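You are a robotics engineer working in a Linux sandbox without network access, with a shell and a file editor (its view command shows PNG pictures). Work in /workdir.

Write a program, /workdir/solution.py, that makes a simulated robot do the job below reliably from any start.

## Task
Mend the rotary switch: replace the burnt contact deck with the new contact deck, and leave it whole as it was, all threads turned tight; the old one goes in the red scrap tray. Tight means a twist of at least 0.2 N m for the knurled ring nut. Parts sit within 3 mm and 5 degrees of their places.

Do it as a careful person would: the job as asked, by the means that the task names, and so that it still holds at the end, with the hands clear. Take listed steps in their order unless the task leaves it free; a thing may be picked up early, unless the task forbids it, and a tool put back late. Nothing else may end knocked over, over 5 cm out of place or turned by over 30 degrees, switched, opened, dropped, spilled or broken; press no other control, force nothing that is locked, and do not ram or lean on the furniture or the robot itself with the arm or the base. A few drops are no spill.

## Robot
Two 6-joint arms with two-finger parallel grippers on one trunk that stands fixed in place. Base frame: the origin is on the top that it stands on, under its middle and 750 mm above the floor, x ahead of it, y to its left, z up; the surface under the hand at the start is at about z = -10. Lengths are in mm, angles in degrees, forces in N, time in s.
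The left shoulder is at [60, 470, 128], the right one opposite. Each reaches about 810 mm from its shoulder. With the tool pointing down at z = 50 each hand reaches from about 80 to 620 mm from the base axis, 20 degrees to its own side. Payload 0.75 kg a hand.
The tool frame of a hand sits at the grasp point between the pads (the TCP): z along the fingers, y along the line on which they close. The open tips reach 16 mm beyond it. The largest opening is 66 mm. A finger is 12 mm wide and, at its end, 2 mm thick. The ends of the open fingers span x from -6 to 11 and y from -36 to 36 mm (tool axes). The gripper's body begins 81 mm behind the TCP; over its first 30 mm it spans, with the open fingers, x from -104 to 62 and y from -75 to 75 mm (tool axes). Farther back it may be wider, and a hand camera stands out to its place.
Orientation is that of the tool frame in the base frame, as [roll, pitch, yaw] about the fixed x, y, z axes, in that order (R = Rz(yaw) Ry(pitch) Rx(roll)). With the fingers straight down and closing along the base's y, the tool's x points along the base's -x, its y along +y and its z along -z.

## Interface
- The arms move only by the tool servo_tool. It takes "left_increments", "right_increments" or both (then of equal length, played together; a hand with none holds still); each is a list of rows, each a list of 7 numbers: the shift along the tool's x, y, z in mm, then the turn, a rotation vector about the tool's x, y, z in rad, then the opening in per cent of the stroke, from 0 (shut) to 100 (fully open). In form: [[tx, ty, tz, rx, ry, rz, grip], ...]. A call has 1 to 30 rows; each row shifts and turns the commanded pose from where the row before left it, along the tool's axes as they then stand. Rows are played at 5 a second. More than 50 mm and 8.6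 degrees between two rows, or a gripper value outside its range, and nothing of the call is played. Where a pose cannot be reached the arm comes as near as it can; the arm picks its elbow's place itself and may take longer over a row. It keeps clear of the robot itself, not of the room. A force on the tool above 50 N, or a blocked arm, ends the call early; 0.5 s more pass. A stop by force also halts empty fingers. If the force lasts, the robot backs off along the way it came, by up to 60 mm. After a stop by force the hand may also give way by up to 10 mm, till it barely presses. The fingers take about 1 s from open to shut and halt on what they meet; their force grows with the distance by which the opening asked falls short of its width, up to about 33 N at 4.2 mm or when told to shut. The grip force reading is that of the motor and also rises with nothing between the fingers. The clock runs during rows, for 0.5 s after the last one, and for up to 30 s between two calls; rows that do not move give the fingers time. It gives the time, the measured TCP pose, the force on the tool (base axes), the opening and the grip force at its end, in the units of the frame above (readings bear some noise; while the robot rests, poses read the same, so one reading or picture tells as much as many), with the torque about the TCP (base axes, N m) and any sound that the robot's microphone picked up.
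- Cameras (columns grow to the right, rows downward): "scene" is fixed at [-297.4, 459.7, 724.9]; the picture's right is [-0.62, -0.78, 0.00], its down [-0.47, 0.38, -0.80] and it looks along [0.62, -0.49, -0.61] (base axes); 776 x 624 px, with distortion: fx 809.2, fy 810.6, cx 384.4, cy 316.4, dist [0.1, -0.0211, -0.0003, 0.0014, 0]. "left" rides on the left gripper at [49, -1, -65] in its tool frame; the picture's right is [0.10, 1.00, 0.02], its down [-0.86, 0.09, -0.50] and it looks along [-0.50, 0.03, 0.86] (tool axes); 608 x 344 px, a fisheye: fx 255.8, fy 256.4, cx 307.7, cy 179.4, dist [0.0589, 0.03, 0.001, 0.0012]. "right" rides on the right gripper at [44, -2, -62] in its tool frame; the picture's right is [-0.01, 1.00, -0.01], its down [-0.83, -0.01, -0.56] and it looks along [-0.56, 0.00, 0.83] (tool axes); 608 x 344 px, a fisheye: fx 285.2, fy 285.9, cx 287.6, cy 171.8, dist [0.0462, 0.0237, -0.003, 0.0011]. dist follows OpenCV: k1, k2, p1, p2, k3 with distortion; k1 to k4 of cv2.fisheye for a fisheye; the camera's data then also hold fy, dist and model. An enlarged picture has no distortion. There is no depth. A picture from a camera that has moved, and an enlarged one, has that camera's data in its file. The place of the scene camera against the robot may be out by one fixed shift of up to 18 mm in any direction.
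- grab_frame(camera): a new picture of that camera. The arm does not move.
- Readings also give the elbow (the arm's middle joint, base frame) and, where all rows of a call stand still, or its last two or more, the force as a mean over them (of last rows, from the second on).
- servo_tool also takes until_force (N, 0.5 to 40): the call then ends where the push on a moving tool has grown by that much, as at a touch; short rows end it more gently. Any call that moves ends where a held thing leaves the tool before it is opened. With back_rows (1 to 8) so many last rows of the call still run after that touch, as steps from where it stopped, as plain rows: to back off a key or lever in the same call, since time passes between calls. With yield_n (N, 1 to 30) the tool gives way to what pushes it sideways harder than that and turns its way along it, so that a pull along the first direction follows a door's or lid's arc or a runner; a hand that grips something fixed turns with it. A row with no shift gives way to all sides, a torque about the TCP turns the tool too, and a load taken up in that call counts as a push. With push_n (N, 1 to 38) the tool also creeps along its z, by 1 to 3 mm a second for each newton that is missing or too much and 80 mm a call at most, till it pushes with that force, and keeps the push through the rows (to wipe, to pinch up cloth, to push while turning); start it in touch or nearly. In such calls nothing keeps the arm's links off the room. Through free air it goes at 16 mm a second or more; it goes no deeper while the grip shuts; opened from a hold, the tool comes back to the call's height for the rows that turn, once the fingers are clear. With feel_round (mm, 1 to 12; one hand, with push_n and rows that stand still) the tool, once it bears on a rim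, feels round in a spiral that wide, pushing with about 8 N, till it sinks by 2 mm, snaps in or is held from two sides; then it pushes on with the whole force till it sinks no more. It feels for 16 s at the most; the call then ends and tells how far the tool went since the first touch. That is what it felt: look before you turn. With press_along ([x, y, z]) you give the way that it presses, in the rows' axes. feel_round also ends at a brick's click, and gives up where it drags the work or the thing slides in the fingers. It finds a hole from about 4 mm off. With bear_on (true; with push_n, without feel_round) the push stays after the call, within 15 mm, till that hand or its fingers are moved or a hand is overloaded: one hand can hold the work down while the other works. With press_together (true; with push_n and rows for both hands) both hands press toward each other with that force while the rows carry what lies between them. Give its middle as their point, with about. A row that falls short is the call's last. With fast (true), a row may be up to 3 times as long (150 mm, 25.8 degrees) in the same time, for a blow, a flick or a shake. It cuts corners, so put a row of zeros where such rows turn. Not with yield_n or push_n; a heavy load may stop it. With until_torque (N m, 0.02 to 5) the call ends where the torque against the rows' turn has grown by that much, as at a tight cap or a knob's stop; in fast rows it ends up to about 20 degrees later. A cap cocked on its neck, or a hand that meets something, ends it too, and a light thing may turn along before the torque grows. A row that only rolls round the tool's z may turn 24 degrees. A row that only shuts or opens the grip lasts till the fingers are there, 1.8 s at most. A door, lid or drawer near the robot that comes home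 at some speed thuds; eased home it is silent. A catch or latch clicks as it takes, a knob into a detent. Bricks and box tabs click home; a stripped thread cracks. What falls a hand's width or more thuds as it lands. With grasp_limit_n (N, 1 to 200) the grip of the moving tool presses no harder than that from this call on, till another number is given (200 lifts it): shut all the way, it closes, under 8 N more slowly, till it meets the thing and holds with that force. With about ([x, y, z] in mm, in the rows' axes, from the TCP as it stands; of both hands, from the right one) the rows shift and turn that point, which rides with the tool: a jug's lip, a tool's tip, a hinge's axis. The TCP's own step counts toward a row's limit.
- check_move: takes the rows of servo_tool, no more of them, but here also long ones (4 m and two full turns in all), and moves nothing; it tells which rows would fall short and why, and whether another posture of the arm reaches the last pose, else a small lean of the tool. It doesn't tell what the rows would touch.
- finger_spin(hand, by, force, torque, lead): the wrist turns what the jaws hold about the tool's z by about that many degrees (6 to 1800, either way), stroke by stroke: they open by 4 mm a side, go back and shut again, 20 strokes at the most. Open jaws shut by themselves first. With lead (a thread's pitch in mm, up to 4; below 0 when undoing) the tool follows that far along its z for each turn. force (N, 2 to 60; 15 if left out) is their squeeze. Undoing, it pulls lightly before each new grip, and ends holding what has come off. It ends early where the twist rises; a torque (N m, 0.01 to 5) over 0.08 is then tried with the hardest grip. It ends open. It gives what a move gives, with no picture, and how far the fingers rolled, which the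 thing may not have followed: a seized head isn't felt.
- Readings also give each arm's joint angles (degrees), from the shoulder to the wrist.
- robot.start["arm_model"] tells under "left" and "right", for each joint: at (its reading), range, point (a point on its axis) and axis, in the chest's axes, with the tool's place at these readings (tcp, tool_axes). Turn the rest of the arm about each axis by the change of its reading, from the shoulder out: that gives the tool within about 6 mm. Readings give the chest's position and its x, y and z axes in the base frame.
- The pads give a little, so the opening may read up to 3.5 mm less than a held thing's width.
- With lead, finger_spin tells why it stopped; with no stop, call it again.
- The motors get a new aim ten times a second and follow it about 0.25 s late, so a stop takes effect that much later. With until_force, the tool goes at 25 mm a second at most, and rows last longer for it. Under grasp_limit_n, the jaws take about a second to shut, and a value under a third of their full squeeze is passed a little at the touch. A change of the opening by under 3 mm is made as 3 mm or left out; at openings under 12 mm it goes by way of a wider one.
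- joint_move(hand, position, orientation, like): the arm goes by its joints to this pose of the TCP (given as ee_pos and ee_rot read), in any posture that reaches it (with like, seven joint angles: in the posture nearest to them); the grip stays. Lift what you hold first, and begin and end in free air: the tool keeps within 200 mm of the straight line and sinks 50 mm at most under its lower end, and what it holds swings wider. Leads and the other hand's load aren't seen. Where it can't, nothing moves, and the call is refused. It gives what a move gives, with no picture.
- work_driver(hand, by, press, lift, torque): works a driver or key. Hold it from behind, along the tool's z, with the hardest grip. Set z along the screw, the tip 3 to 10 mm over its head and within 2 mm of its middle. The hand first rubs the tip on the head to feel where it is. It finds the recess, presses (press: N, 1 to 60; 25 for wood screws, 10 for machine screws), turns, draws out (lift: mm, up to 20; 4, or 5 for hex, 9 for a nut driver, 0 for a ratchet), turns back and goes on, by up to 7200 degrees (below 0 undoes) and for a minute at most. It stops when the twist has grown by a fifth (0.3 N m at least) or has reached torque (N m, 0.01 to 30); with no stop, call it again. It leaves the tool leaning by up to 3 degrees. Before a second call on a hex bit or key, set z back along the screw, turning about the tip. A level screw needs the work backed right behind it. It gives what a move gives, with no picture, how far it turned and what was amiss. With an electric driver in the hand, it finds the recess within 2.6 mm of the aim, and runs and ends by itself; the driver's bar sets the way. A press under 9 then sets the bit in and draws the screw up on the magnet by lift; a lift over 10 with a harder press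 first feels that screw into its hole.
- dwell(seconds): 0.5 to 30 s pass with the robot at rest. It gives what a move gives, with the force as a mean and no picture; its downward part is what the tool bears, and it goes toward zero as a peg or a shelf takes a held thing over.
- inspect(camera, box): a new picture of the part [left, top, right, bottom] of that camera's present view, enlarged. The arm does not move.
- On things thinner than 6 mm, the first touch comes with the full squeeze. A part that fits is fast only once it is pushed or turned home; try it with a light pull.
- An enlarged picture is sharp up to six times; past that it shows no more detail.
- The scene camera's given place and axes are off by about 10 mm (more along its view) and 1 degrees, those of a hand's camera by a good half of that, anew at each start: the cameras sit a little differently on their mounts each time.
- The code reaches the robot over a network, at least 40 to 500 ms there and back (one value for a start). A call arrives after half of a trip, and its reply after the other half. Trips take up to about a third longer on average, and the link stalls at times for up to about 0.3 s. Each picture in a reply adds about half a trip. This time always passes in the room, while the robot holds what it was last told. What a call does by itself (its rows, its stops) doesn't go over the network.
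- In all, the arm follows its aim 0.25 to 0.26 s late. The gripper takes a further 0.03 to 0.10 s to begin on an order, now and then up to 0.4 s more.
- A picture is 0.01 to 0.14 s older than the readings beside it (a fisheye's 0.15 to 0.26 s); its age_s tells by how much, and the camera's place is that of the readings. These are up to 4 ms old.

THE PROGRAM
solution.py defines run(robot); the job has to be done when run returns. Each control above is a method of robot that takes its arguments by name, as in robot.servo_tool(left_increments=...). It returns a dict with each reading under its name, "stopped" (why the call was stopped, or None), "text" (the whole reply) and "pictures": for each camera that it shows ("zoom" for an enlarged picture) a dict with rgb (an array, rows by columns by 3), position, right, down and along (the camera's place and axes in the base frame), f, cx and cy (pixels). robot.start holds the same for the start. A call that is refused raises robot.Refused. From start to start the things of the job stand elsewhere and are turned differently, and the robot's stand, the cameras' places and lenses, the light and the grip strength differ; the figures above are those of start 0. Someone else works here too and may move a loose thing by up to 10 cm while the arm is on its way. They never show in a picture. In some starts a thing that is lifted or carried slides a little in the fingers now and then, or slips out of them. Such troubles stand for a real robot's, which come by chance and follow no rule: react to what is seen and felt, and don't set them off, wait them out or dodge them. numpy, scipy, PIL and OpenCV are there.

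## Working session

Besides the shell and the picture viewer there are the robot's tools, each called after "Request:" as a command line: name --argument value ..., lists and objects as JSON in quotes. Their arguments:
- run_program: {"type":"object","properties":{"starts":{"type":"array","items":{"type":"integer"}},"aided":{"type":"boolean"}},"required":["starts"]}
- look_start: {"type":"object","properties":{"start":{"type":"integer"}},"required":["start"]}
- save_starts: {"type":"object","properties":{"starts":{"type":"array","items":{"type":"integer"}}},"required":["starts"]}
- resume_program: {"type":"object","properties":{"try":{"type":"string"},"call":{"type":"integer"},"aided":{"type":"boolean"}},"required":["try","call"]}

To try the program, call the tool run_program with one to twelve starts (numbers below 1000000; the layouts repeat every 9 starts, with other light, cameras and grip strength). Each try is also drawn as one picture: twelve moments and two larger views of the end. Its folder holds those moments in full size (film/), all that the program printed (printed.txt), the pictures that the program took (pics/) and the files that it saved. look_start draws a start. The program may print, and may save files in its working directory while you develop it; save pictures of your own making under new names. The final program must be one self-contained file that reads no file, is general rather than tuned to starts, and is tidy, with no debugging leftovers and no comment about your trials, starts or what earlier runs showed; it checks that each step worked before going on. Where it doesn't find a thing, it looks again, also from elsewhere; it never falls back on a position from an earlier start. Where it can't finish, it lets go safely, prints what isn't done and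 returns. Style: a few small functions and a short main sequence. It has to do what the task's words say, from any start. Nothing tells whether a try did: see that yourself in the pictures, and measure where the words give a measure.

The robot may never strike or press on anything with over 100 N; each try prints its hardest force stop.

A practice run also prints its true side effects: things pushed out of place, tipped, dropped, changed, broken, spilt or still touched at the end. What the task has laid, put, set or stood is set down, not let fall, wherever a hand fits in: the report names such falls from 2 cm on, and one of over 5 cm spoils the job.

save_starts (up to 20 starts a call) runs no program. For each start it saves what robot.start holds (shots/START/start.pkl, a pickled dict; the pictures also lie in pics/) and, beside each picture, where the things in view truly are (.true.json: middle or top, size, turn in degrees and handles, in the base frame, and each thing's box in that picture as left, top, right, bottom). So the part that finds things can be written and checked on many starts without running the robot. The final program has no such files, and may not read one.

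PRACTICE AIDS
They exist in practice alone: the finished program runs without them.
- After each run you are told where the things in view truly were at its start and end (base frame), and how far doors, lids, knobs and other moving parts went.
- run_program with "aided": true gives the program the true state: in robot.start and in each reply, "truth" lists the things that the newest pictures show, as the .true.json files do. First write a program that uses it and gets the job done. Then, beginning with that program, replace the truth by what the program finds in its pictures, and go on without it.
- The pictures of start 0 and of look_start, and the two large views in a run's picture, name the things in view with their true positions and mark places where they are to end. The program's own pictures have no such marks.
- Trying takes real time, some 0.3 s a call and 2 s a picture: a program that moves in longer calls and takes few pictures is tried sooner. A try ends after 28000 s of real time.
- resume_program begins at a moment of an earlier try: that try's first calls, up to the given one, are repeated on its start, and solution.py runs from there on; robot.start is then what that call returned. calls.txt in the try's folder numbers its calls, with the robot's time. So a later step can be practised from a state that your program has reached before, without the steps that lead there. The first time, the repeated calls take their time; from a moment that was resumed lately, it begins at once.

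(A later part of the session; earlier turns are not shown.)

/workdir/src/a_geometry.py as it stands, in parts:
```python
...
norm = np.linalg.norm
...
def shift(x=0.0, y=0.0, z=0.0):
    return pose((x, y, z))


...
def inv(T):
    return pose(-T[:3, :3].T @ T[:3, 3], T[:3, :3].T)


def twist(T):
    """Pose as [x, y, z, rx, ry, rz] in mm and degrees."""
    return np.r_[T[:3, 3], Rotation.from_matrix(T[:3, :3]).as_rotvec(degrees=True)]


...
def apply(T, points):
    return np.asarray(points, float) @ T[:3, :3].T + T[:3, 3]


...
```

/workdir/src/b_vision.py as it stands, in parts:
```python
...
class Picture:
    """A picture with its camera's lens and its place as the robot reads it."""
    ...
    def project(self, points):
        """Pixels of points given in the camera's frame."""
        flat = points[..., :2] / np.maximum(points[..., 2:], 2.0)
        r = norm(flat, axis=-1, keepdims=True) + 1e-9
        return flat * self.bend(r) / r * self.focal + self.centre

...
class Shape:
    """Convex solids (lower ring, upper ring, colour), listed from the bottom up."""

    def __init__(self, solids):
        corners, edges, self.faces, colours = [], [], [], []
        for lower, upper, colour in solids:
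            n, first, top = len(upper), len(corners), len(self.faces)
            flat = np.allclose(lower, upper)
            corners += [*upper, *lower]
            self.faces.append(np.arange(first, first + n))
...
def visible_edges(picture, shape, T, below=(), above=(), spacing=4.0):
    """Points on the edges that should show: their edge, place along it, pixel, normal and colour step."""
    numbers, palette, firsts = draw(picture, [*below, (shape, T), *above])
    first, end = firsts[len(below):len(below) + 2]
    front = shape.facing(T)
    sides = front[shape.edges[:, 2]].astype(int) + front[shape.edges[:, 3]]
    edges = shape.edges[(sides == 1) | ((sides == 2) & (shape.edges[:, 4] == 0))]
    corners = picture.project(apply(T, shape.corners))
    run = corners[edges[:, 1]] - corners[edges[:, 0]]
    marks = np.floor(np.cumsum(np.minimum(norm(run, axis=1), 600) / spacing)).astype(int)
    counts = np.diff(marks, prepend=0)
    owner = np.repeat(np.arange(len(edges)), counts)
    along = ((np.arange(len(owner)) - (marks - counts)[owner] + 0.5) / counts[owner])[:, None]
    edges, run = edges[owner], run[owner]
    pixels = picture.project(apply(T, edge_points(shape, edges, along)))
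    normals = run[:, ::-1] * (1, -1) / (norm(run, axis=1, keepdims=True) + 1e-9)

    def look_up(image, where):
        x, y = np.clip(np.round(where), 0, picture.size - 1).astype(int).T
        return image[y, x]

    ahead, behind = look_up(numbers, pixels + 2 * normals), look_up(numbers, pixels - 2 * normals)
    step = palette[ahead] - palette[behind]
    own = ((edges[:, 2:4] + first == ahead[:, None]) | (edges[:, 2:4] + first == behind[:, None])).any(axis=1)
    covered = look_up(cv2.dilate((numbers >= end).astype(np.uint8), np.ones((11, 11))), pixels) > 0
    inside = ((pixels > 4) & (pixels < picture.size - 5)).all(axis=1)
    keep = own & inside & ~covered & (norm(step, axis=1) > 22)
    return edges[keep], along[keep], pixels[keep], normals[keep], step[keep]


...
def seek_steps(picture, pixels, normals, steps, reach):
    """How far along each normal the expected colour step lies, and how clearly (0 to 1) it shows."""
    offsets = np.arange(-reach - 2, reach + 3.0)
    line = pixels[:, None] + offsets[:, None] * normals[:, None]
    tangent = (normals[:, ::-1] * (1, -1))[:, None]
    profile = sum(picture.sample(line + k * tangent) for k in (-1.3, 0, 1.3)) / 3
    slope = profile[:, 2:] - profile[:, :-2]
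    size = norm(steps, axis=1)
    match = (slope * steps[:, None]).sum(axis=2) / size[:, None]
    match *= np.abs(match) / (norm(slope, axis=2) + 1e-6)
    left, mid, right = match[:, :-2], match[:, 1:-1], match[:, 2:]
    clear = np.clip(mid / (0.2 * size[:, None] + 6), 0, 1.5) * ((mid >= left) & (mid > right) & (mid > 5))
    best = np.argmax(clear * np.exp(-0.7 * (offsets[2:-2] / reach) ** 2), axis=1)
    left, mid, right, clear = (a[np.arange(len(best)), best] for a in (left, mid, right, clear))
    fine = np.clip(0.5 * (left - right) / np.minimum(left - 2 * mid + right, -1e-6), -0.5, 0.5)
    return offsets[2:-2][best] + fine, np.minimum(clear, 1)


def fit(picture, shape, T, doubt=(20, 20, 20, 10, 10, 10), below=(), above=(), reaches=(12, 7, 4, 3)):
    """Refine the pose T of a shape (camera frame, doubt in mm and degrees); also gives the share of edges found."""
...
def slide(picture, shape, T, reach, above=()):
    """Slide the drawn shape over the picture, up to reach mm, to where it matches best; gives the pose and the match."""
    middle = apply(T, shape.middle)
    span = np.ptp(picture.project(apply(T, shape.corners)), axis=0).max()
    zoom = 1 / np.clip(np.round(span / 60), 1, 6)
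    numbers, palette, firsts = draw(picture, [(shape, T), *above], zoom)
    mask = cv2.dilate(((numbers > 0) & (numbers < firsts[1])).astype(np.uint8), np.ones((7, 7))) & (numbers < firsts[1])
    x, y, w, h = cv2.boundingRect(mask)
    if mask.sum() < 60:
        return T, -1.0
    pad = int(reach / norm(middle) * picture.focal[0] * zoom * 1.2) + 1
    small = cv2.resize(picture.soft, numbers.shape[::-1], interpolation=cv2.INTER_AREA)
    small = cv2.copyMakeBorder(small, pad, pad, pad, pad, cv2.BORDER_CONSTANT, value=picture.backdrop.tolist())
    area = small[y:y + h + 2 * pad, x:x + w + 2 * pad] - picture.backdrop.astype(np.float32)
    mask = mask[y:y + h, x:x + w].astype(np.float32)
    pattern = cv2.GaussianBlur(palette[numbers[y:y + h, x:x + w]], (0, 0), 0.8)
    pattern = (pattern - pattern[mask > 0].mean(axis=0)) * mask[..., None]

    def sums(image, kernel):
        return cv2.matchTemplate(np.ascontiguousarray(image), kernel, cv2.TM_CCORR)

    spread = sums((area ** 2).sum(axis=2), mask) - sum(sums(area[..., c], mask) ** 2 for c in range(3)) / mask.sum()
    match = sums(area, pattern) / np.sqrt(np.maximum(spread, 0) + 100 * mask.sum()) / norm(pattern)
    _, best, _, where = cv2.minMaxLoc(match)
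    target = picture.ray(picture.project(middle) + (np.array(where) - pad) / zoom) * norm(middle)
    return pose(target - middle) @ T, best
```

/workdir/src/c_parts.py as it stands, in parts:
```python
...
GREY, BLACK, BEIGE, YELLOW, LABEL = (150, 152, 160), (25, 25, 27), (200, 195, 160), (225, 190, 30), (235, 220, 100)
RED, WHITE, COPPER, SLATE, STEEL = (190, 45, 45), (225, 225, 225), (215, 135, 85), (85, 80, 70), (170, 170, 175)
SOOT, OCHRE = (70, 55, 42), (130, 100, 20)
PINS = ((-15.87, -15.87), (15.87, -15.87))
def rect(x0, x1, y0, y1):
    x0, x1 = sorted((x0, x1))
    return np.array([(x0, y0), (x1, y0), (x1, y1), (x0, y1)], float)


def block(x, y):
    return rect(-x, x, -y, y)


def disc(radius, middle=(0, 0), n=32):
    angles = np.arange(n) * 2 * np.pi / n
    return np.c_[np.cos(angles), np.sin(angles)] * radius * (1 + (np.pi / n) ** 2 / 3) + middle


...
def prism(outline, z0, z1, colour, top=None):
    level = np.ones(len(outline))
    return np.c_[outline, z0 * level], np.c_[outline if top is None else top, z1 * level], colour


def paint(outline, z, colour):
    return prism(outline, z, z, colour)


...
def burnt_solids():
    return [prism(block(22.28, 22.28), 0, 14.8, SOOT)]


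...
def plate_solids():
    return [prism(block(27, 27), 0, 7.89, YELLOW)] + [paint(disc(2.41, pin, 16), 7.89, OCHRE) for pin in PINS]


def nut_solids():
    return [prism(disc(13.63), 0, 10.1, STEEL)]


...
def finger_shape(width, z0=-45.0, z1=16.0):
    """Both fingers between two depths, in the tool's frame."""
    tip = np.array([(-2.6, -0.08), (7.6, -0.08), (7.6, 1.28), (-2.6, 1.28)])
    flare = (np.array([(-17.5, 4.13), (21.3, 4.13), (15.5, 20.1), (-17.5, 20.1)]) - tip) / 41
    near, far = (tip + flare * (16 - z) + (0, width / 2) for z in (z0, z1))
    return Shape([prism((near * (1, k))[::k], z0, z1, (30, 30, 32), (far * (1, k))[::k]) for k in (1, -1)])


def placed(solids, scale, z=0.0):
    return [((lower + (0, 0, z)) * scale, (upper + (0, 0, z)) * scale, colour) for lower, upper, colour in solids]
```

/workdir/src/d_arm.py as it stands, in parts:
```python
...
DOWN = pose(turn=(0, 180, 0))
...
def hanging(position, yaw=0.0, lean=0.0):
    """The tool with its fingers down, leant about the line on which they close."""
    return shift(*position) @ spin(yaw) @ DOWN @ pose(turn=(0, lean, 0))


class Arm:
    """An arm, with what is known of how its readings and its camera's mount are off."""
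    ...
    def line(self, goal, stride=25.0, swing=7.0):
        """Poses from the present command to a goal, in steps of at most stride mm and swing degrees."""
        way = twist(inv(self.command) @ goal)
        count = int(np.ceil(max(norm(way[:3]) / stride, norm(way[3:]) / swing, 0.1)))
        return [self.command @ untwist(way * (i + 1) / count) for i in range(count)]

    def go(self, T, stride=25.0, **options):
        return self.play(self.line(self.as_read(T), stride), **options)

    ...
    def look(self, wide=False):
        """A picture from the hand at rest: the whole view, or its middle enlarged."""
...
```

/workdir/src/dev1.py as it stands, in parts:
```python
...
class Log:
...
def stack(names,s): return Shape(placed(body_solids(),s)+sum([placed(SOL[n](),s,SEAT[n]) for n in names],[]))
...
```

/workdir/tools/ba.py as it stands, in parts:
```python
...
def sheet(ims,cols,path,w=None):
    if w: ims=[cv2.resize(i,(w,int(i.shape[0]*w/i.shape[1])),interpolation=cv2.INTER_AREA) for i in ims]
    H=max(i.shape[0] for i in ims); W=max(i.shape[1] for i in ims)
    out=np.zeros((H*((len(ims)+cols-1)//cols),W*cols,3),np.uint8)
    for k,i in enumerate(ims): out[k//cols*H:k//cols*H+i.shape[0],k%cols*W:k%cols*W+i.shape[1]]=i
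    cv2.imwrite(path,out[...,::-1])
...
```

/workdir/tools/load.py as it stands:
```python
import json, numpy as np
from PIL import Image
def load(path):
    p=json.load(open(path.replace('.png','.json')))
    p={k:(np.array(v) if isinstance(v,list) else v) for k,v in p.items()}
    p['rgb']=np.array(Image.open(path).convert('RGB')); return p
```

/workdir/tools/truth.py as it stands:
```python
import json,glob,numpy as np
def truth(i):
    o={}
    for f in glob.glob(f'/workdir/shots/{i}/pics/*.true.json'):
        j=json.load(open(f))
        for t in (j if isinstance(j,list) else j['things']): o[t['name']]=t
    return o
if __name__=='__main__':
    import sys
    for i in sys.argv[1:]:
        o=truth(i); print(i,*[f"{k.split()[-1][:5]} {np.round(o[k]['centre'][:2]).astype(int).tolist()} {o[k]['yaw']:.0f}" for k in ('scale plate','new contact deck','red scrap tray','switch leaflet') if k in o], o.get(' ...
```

Request:
run_program --starts '[3]' --aided true

```text
start 3: the program ran to its end; ended at 31 s after 32 calls; force stops 0; side effects: none; picture: runs/011_start3/film.png
truly, at the start (base frame, mm): new contact deck middle [114.0, -14.0, 5.0], turned -70.0 degrees; scale plate middle [305.0, 25.0, 65.0], turned -102.0 degrees; knurled ring nut middle [305.0, 25.0, 75.0], turned 155.0 degrees; pointer knob middle [306.0, 25.0, 94.0], turned -102.0 degrees; burnt contact deck middle [305.0, 25.0, 54.0], turned -102.0 degrees; red scrap tray top [335.0, -136.0, 2.0], turned -99.0 degrees; red scrap tray middle [335.0, -136.0, 10.0], turned -99.0 degrees; switch leaflet middle [592.0, 64.0, 121.0], turned -100.0 degrees
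truly, at the end (base frame, mm): new contact deck middle [114.0, -14.0, 5.0], turned -70.0 degrees; scale plate middle [305.0, 25.0, 65.0], turned -102.0 degrees; knurled ring nut middle [305.0, 25.0, 75.0], turned 155.0 degrees; pointer knob middle [306.0, 25.0, 94.0], turned -102.0 degrees; burnt contact deck middle [305.0, 25.0, 54.0], turned -102.0 degrees; red scrap tray top [335.0, -136.0, 2.0], turned -99.0 degrees; red scrap tray middle [335.0, -136.0, 10.0], turned -99.0 degrees; switch leaflet middle [592.0, 64.0, 121.0], turned -100.0 degrees
, 45.0, 25.0], 'yaw': -102.0, 'tilt': 0, 'foot_top_z': [82.0, 107.0]}, {'name': 'burnt contact deck', 'centre': [305.0, 25.0, 54.0], 'size': [50.0, 45.0, 15.0], 'yaw': -102.0, 'tilt': 0, 'foot_top_z': [46.0, 61.0]}, {'name': 'red scrap tray', 'top': [335.0, -136.0, 2.0], 'size': [121.0, 90.0], 'yaw': -99.0}, {'name': 'red scrap tray', 'centre': [335.0, -136.0, 10.0], 'size': [129.0, 98.0, 24.0], 'yaw': -99.0, 'tilt': 0, 'foot_top_z': [-2.0, 22.0]}, {'name': 'switch leaflet', 'centre': [592.0, 64.0, 121.0], 'size': [390.0, 179.0, 246.0], 'yaw': -100.0, 'tilt': 0, 'foot_top_z': [-2.0, 244.0]}], 'pictures': {}}
(114, -14, 15) 110 left hand would fall short: row 1 (row 1: joint 6 at its end (1 is at the shoulder); short by 34.0 mm and 16.0 degrees; another posture of the arm reaches the last pose)
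(114, -14, 15) 0 every row is in reach
(114, -14, 15) -179 left hand would fall short: row 1 (row 1: the arm would meet the robot's body; short by 3.0 mm and 2.0 degrees; no clear posture reaches the last pose from here; it does with the tool turned by [15.0, 0.0, 0.0] degrees about the base axes)
(90, 0, 15) -90 left hand would fall short: row 1 (row 1: the arm would meet the robot's body; short by 16.0 mm and 6.0 degrees; no clear posture reaches the last pose from here; it does with the tool turned by [21.0, 21.0, 0.0] degrees about the base axes)
(70, 0, 15) 0 left hand would fall short: row 1 (row 1: the arm would meet the robot's body; short by 13.0 mm and 0.0 degrees; no clear posture reaches the last pose from here; it does with the tool turned by [-11.0, 11.0, -1.0] degrees about the base axes)
(119, -58, 15) -100 every row is in reach
(119, -58, 130) -100 every row is in reach
(100, -100, 15) -90 every row is in reach
(60, -110, 15) -90 every row is in reach
(300, -100, 15) 0 left hand would fall short: row 1 (row 1: joint 2 at its end (1 is at the shoulder); short by 23.0 mm and 0.0 degrees; no clear posture reaches the last pose from here; it does with the tool turned by [-30.0, 0.0, 0.0] degrees about the base axes)
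(200, 330, 15) 0 every row is in reach
(150, 400, 15) 0 left hand would fall short: row 1 (row 1: the arm would meet the robot's body; short by 73.0 mm and 0.0 degrees; no clear posture reaches the last pose from here)
(60, 280, 15) 0 every row is in reach
(200, 150, 150) 150 left hand would fall short: row 1 (row 1: joint 6 at its end (1 is at the shoulder); short by 1.0 mm and 41.0 degrees; another posture of the arm reaches the last pose)
```

```bash
cd /workdir; mkdir -p data/grip; cp runs/011_start3/g*.pkl data/grip; head -12 runs/011_start3/printed.txt | cut -c1-420; cat > /tmp/t.py <<'E'
import sys; sys.path[:0]=['/workdir/src','/workdir/tools']
from dev1 import *
from ba import *
ims=[]
for i in range(3):
    p,X=pickle.load(open(f'/workdir/data/grip/g{i}.pkl','rb')); T=inv(p.place)@X
    im=(255*(p.rgb/255)**.55).astype(np.uint8)
    ims.append(im)
sheet(ims,3,'/tmp/m.png')
E
python3 /tmp/t.py
```

```text
  #1 servo t2.9 [208.0, -321.8, 295.0] [-179.5, -0.8, -179.9] F [-1.2, -4.4, -4.0] Mz 0.05 w 65.9 0.1 the right upper arm leant on something, up to 38 N hardest press of base, trunk or arm so far: 33 N stops so far: 1 stopped in row 10 (right hand): the arm was blocked (upper arm on something outside); the commanded pose is now the measured one
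  #2 servo t4.3 [201.7, 145.4, 297.2] [179.6, -0.2, -179.8] F [6.4, -12.7, 8.8] Mz -0.01 w 65.9 0.1 the right upper arm leant on something, up to 9 N hardest press of base, trunk or arm so far: 33 N stops so far: 1
  #3 servo t6.3 [199.8, 149.0, 158.6] [-178.9, 0.4, -179.8] F [0.8, -2.7, 6.2] Mz -0.03 w 65.9 0.1 the right upper arm leant on something, up to 5 N hardest press of base, trunk or arm so far: 33 N stops so far: 1
  #4 servo t9.6 [207.2, -323.0, 293.5] [179.1, -1.2, -90.5] F [16.8, 13.8, 7.8] Mz 0.01 w 65.9 0.1 the right upper arm leant on something, up to 29 N hardest press of base, trunk or arm so far: 33 N stops so far: 1
  #5 servo t10.6 [207.9, -324.6, 293.6] [179.5, -1.7, -91.3] F [2.8, 2.8, 6.3] Mz -0.06 w 65.9 0.0 the right upper arm leant on something, up to 49 N hardest press of base, trunk or arm so far: 47 N stops so far: 2 stopped in row 2 (right hand): the arm was blocked (upper arm on something outside); the commanded pose is now the measured one
  #6 servo t11.4 [199.5, 149.0, 158.2] [-178.8, 0.3, -179.8] F [-0.2, -1.1, 0.0] Mz 0.03 w 65.9 0.1 the right upper arm leant on something, up to 8 N hardest press of base, trunk or arm so far: 47 N stops so far: 2
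  #9 servo t15.9 [199.5, 148.9, 158.2] [179.5, 1.1, 90.5] F [-0.6, 3.5, -2.1] Mz -0.01 w 65.9 0.0 the right upper arm leant on something, up to 7 N hardest press of base, trunk or arm so far: 47 N stops so far: 2
  #12 servo t20.6 [199.4, 149.5, 158.2] [179.1, -0.4, 0.4] F [-1.4, 1.0, -0.5] Mz 0.03 w 65.9 0.2 the right upper arm leant on something, up to 8 N hardest press of base, trunk or arm so far: 47 N stops so far: 2
  #15 servo t25.1 [199.7, 149.6, 158.2] [179.7, 1.0, 90.0] F [0.3, -1.4, 0.6] Mz -0.01 w 65.9 0.0 the right upper arm leant on something, up to 7 N hardest press of base, trunk or arm so far: 47 N stops so far: 2
  #16 servo t28.3 [200.1, 148.6, 158.1] [-178.7, 0.5, 179.6] F [2.0, -4.5, 2.2] Mz -0.03 w 65.9 0.1 the right upper arm leant on something, up to 8 N hardest press of base, trunk or arm so far: 47 N stops so far: 2
  #17 servo t29.1 [206.0, -324.0, 292.5] [178.7, -1.5, -89.6] F [12.3, 17.6, 8.2] Mz -0.04 w 65.9 0.2 the right upper arm leant on something, up to 15 N hardest press of base, trunk or arm so far: 47 N stops so far: 2
{'stopped': None, 'text': 'every row is in reach', 'every row is in reach': '', 'truth': [{'name': 'new contact deck', 'centre': [114.0, -14.0, 5.0], 'size': [50.0, 45.0, 15.0], 'yaw': -70.0, 'tilt': 0, 'foot_top_z': [-2.0, 13.0]}, {'name': 'scale plate', 'centre': [305.0, 25.0, 65.0], 'size': [54.0, 54.0, 8.0], 'yaw': -102.0, 'tilt': 0, 'foot_top_z': [61.0, 70.0]}, {'name': 'knurled ring nut', 'centre': [305.0, 25.0
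```

View /tmp/m.png

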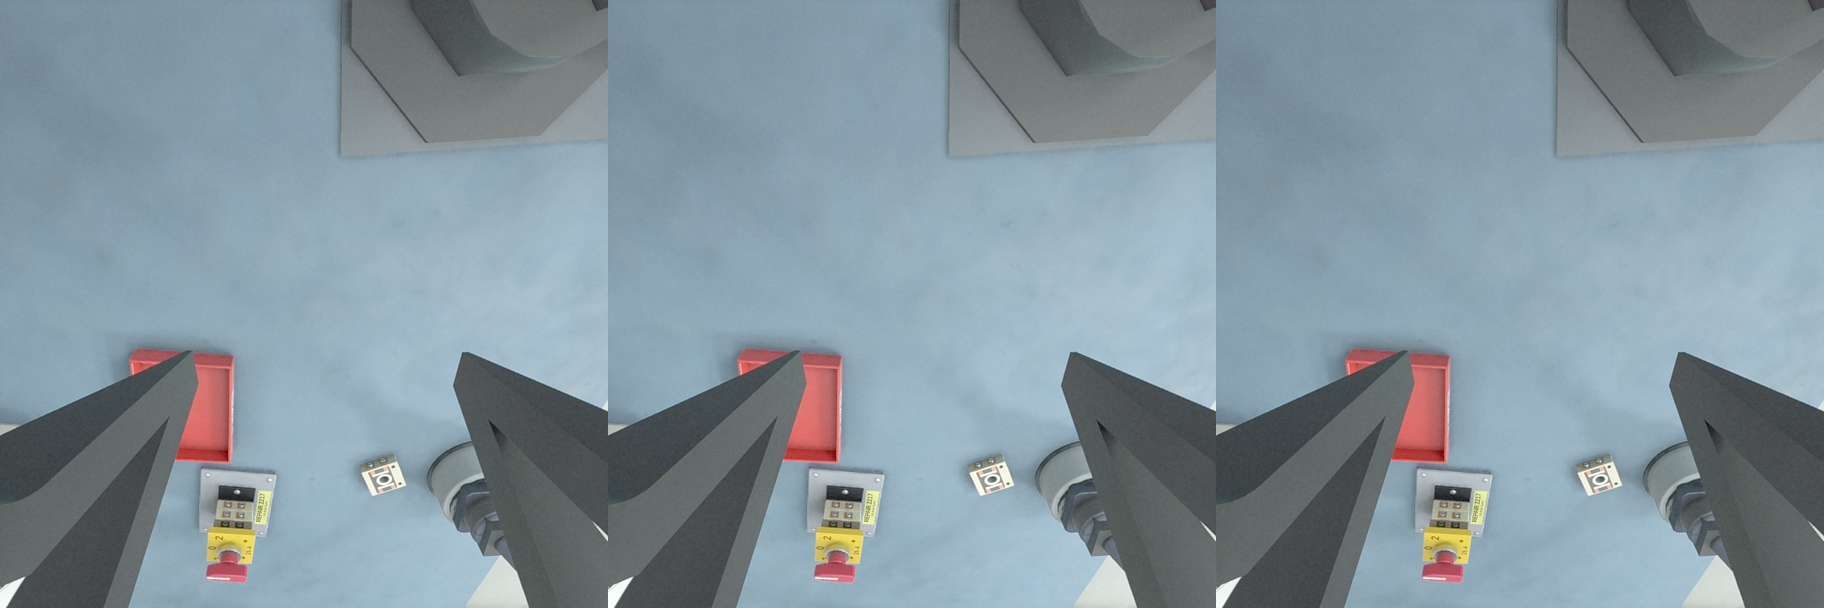

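```bash
cd /workdir
cat > solution.py <<'E'
import sys; sys.path.insert(0,'/workdir/src')
from dev1 import *
def run(robot):
    robot=Log(robot); L=Arm(robot,'left'); R=Arm(robot,'right')
    R.go(hanging([260,-200,250],0)); L.go(hanging([220,170,250],0)); L.go(hanging([220,170,60],0))
    R.go(hanging([260,-170,250],90)); R.go(hanging([220,-20,200],90,85))
    for i,y in enumerate((0,-90,-180)):
        L.go(hanging([220,170,60],y)); p=R.look(); pickle.dump((p,L.reading),open(f'g{i}.pkl','wb'))
        p=Picture(robot.grab_frame(camera='scene')['pictures']['scene']); c=p.project(apply(inv(p.place)@L.reading,(0,0,-70))).astype(int)
        p=Picture(robot.inspect(camera='scene',box=np.clip([c[0]-140,c[1]-140,c[0]+140,c[1]+140],0,[776,624,776,624]).tolist())['pictures']['zoom']); pickle.dump((p,L.reading),open(f'h{i}.pkl','wb'))
E
```

```text
(no output)
```

Request:
run_program --starts '[5]' --aided true

```text
start 5: the program ran to its end; ended at 23 s after 20 calls; force stops 0; side effects: none; picture: runs/012_start5/film.png
truly, at the start (base frame, mm): new contact deck middle [133.0, -4.0, 2.0], turned -87.0 degrees; scale plate middle [298.0, 71.0, 64.0], turned -86.0 degrees; knurled ring nut middle [298.0, 71.0, 75.0], turned -127.0 degrees; pointer knob middle [298.0, 71.0, 94.0], turned -86.0 degrees; burnt contact deck middle [298.0, 71.0, 52.0], turned -86.0 degrees; red scrap tray top [392.0, -260.0, -2.0], turned -68.0 degrees; switch leaflet middle [498.0, 184.0, 132.0], turned -69.0 degrees; red scrap tray middle [392.0, -260.0, 5.0], turned -68.0 degrees
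truly, at the end (base frame, mm): new contact deck middle [133.0, -4.0, 2.0], turned -87.0 degrees; scale plate middle [298.0, 71.0, 64.0], turned -86.0 degrees; knurled ring nut middle [298.0, 71.0, 75.0], turned -127.0 degrees; pointer knob middle [298.0, 71.0, 94.0], turned -86.0 degrees; burnt contact deck middle [298.0, 71.0, 52.0], turned -86.0 degrees; red scrap tray top [392.0, -260.0, -2.0], turned -68.0 degrees; switch leaflet middle [498.0, 184.0, 132.0], turned -69.0 degrees; red scrap tray middle [392.0, -260.0, 5.0], turned -68.0 degrees
  #1 servo t1.4 [263.6, -198.1, 248.1] [-179.1, -0.6, 179.9] F [9.8, 11.1, 6.9] Mz 0.04 w 66.0 0.1
  #2 servo t3.3 [223.4, 169.9, 247.1] [179.1, -0.4, -179.8] F [8.5, -13.0, 7.7] Mz -0.02 w 66.0 0.1
  #3 servo t5.6 [222.4, 168.0, 67.8] [-179.3, 0.7, -179.9] F [2.0, -2.7, 6.2] Mz 0.01 w 66.0 0.0
  #4 servo t8.8 [259.3, -173.8, 251.6] [-179.7, 0.3, -90.5] F [-7.4, -12.6, -8.1] Mz -0.04 w 66.0 0.1
  #5 servo t10.4 [245.4, -117.8, 232.1] [-179.5, -30.6, -90.2] F [-6.7, -22.0, -10.7] Mz 0.15 w 66.0 0.0
  #6 servo t11.2 [222.6, 167.8, 67.1] [-179.3, 0.7, -179.9] F [2.1, -2.2, 7.5] Mz 0.01 w 66.0 0.1
  #11 servo t16.1 [221.4, 168.8, 64.5] [179.4, 0.7, 90.4] F [2.4, -5.2, 3.8] Mz 0.04 w 66.0 0.1
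  #16 servo t21.0 [221.4, 169.1, 64.4] [179.4, -0.6, 0.4] F [1.1, 0.2, 3.6] Mz 0.04 w 66.0 0.0
```

```bash
cd /workdir; cp runs/012_start5/[gh]*.pkl data/grip; cat > /tmp/t.py <<'E'
import sys; sys.path[:0]=['/workdir/src','/workdir/tools']
from dev1 import *
from ba import *
ims=[]
for n in 'gh':
  for i in range(3):
    p,X=pickle.load(open(f'/workdir/data/grip/{n}{i}.pkl','rb')); T=inv(p.place)@X
    im=(255*(p.rgb/255)**.55).astype(np.uint8)
    def ln(a,b,c): q=p.project(apply(T,[a,b])).round().astype(int).tolist(); cv2.line(im,q[0],q[1],c,1,cv2.LINE_AA)
    ln((0,0,16),(0,0,-200),(255,0,0))
    for z in (-81,-111,-141): ln((-104,0,z),(62,0,z),(0,255,0)); ln((0,-75,z),(0,75,z),(255,255,0))
    ims.append(cv2.resize(im,(640,int(640*im.shape[0]/im.shape[1]))))
sheet(ims,3,'/tmp/m.png')
E
python3 /tmp/t.py; python3 - <<'E'
import pickle
s=pickle.load(open('/workdir/shots/0/start.pkl','rb')); print(s['arm_model']['right']); print([k for k in s])
E
```

```text
{'at': [51.99, 18.75, 0.0, 59.96, 0.05, 102.04, 51.9], 'range': [[-175.0, 175.0], [-104.0, 70.0], [0.0, 0.0], [2.0, 178.0], [-175.0, 175.0], [-105.0, 126.0], [-175.0, 175.0]], 'point': [[60.0, -470.0, -48.0], [60.0, -470.0, 0.0], [60.0, -470.0, 0.0], [154.1, -349.6, 265.0], [274.9, -195.1, 304.2], [335.3, -117.8, 323.8], [334.4, -118.8, 219.0]], 'axis': [[0.0, 0.0, 1.0], [-0.7879, 0.6158, 0.0], [0.0, 0.0, 0.0], [-0.7879, 0.6158, 0.0], [0.6039, 0.7726, 0.1959], [-0.788, 0.6157, 0.0009], [-0.0086, -0.0096, -0.9999]], 'slides': [False, False, False, False, False, False, False], 'tcp': [333.6, -119.7, 124.0], 'tool_axes': [[-1.0, -0.0009, 0.0079], [-0.0009, 1.0, -0.0095], [-0.0078, -0.0096, -0.9999]]}
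['stopped', 'text', 'time', 'left_ee_pos', 'left_ee_rot', 'left_force', 'left_wrist_torque', 'left_grip_width', 'left_grip_force', 'left_joint angles', 'left_elbow', 'right_ee_pos', 'right_ee_rot', 'right_force', 'right_wrist_torque', 'right_grip_width', 'right_grip_force', 'right_joint angles', 'right_elbow', 'chest position', 'chest axes', 'pictures', 'arm_model']
```

View /tmp/m.png

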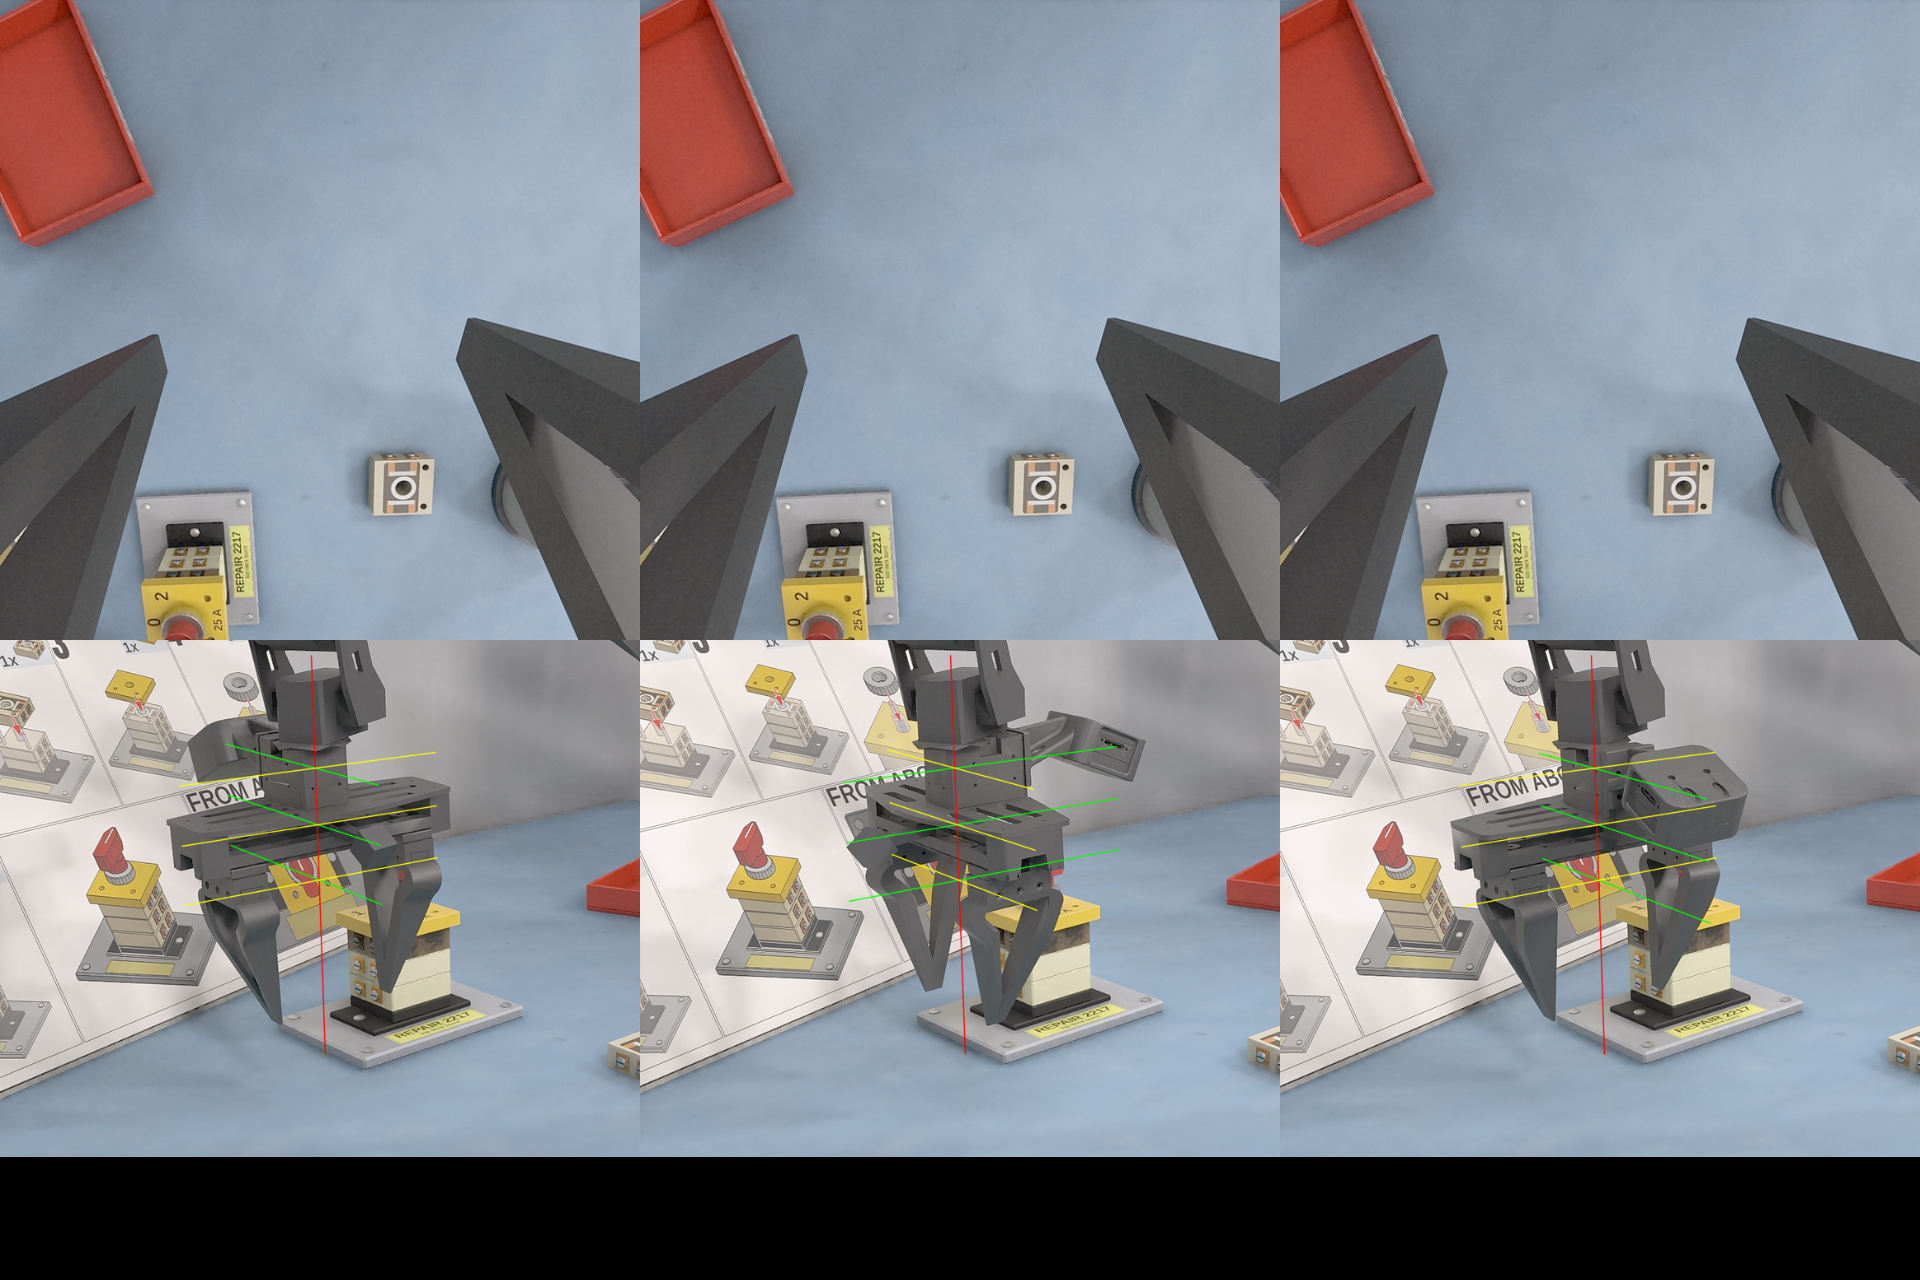

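```bash
cd /workdir
python3 - <<'E'
import re
p='src/b_vision.py'; t=open(p).read()
t=t.replace('''    """Convex solids (lower ring, upper ring, colour), listed from the bottom up."""''','''    """Convex solids (lower ring, upper ring, colour), listed from the bottom up; NaN is a colour that can't be told."""''')
t=t.replace("keep = own & inside & ~covered & (norm(step, axis=1) > 22)","keep = own & inside & ~covered & (ahead != behind) & ~(norm(step, axis=1) < 22)")
t=t.replace('''    match *= np.abs(match) / (norm(slope, axis=2) + 1e-6)
''','''    match *= np.abs(match) / (norm(slope, axis=2) + 1e-6)
    match, size = np.where(np.isnan(match), norm(slope, axis=2), match), np.nan_to_num(size, nan=120)
''')
t=t.replace('''    pattern = cv2.GaussianBlur(palette[numbers''','''    palette = np.where(np.isnan(palette), 0.7 * palette[0], palette)
    pattern = cv2.GaussianBlur(palette[numbers''')
open(p,'w').write(t)
p='src/c_parts.py'; t=open(p).read()
t=t.replace('SOOT, OCHRE = (70, 55, 42), (130, 100, 20)','BROWN, SOOT, OCHRE, MIRROR = (80, 58, 44), (42, 42, 44), (130, 100, 20), (np.nan,) * 3')
t=t.replace('''    return [prism(block(22.28, 22.28), 0, 14.8, SOOT)]''','''    return [prism(block(22.28, 22.28), 0, 14.8, BROWN), paint(rect(-20.5, 20.5, -11.6, 15.2), 15, SOOT),
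            paint(disc(6.22), 15, (10, 10, 10)), *(paint(disc(2.45, pin, 16), 14.8, BLACK) for pin in PINS)]''')
t=t.replace('''    return [prism(block(27, 27), 0, 7.89, YELLOW)] + [paint(disc(2.41, pin, 16), 7.89, OCHRE) for pin in PINS]''','''    return [prism(block(27, 27), 0, 7.89, YELLOW), paint(disc(6.22), 7.89, OCHRE),
            *(paint(disc(2.41, pin, 16), 7.89, OCHRE) for pin in PINS)]''')
t=t.replace('''    return [prism(disc(13.63), 0, 10.1, STEEL)]''','''    return [prism(disc(13.6), 0, 9.6, MIRROR), paint(disc(13.1), 10.2, STEEL), paint(disc(6.5), 10.2, MIRROR)]''')
open(p,'w').write(t)
E
cat > /tmp/t.py <<'E'
import sys; sys.path[:0]=['/workdir/src','/workdir/tools']
from dev1 import *
from ba import *
s=.993
rings=[(13.1,10.2),(6.5,10.2),(5.7,9.4),(5.7,.8),(13.9,0.7)]
sh=Shape(placed(nut_solids(),s)); st=stack(['burnt','plate'],s)
def crop(pic,N,r=85):
    cx,cy=pic.project(apply(N,(0,0,8))).astype(int)
    k=510/(2*r); im=cv2.resize(pic.rgb[cy-r:cy+r,cx-r:cx+r],(510,510),interpolation=cv2.INTER_CUBIC)
    for R,z in rings:
        p=(pic.project(apply(N,np.c_[disc(R,n=40),np.full(40,z)]*s))-(cx-r,cy-r)+.5)*k-.5
        for q in p: cv2.circle(im,tuple(q.round().astype(int).tolist()),1,(255,0,255),-1)
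    return im
ims=[]
for i in range(9):
    d=pickle.load(open(f'/workdir/data/nut1/s{i}.pkl','rb')); pic,T=d['pic'],d['T']
    N,q=fit(pic,sh,T@shift(z=74*s),(.5,.5,5,.5,.5,.01),below=[(st,T)],above=[(finger_shape(d['w']),inv(d['mount']))])
    print(i,twist(inv(T)@N),q)
    if i in(0,8): ims.append(crop(pic,N))
for n in ('n1','n2','201','205'):
    if n[0]=='n': d=pickle.load(open(f'/workdir/data/tear1/{n}.pkl','rb')); pic=d['pic']
    else: pic=Picture(load(f'/workdir/data/tear1/{n}_zoom.png'))
    M=inv(d['mount']); w=66 if n=='205' else 26.5; N=M@inv(hanging([0,0,50 if n=='205' else 17.5])); ab=[(finger_shape(w,-45,6),M)]
    N,m=slide(pic,sh,N,10,ab); print(m,twist(inv(M)@N@DOWN))
    N,q=fit(pic,sh,N,(3,3,3,1,1,.01),above=ab,reaches=(7,4,3)); print(n,q,twist(inv(M)@N@DOWN)); ims.append(crop(pic,N))
sheet(ims,3,'/tmp/m.png')
E
cat tools/load.py; python3 /tmp/t.py
```

```text
import json, numpy as np
from PIL import Image
def load(path):
    p=json.load(open(path.replace('.png','.json')))
    p={k:(np.array(v) if isinstance(v,list) else v) for k,v in p.items()}
    p['rgb']=np.array(Image.open(path).convert('RGB')); return p
0 [-0.37  0.15 73.69 -0.18 -0.2   0.  ] 0.635
1 [-0.21  0.33 74.3  -0.17 -0.12  0.  ] 0.6039603960396039
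2 [-0.22  0.2  75.   -0.12 -0.12  0.  ] 0.5833333333333334
3 [-0.22  0.27 75.73 -0.18 -0.16  0.  ] 0.6084656084656085
4 [-0.12  0.28 76.01 -0.18 -0.11  0.  ] 0.6323529411764706
5 [-0.07  0.07 77.03 -0.05 -0.09  0.  ] 0.5549738219895288
6 [-0.2   0.36 76.78 -0.29 -0.18 -0.  ] 0.6683168316831684
7 [-0.24  0.08 76.71 -0.15 -0.11 -0.  ] 0.6262626262626263
8 [-0.26  0.21 76.66 -0.22 -0.13  0.  ] 0.6515151515151515
0.10126237571239471 [-9.57  1.76 10.18  0.    0.    0.  ]
n1 0.07909604519774012 [-9.14  2.39 10.59  0.01  0.01  0.  ]
0.2658267915248871 [-9.57 -0.46  9.96  0.    0.    0.  ]
n2 0.12222222222222222 [-8.73 -1.3   9.52 -0.04 -0.08  0.  ]
0.5422660112380981 [ 1.13 -0.09 18.23  0.    0.    0.  ]
201 0.7892156862745098 [ 1.03 -0.06 16.49  0.06  0.28  0.  ]
0.7694432139396667 [ 3.25  1.56 51.49  0.    0.    0.  ]
205 0.7086092715231788 [ 2.01  1.42 50.9   0.    0.07  0.  ]
```

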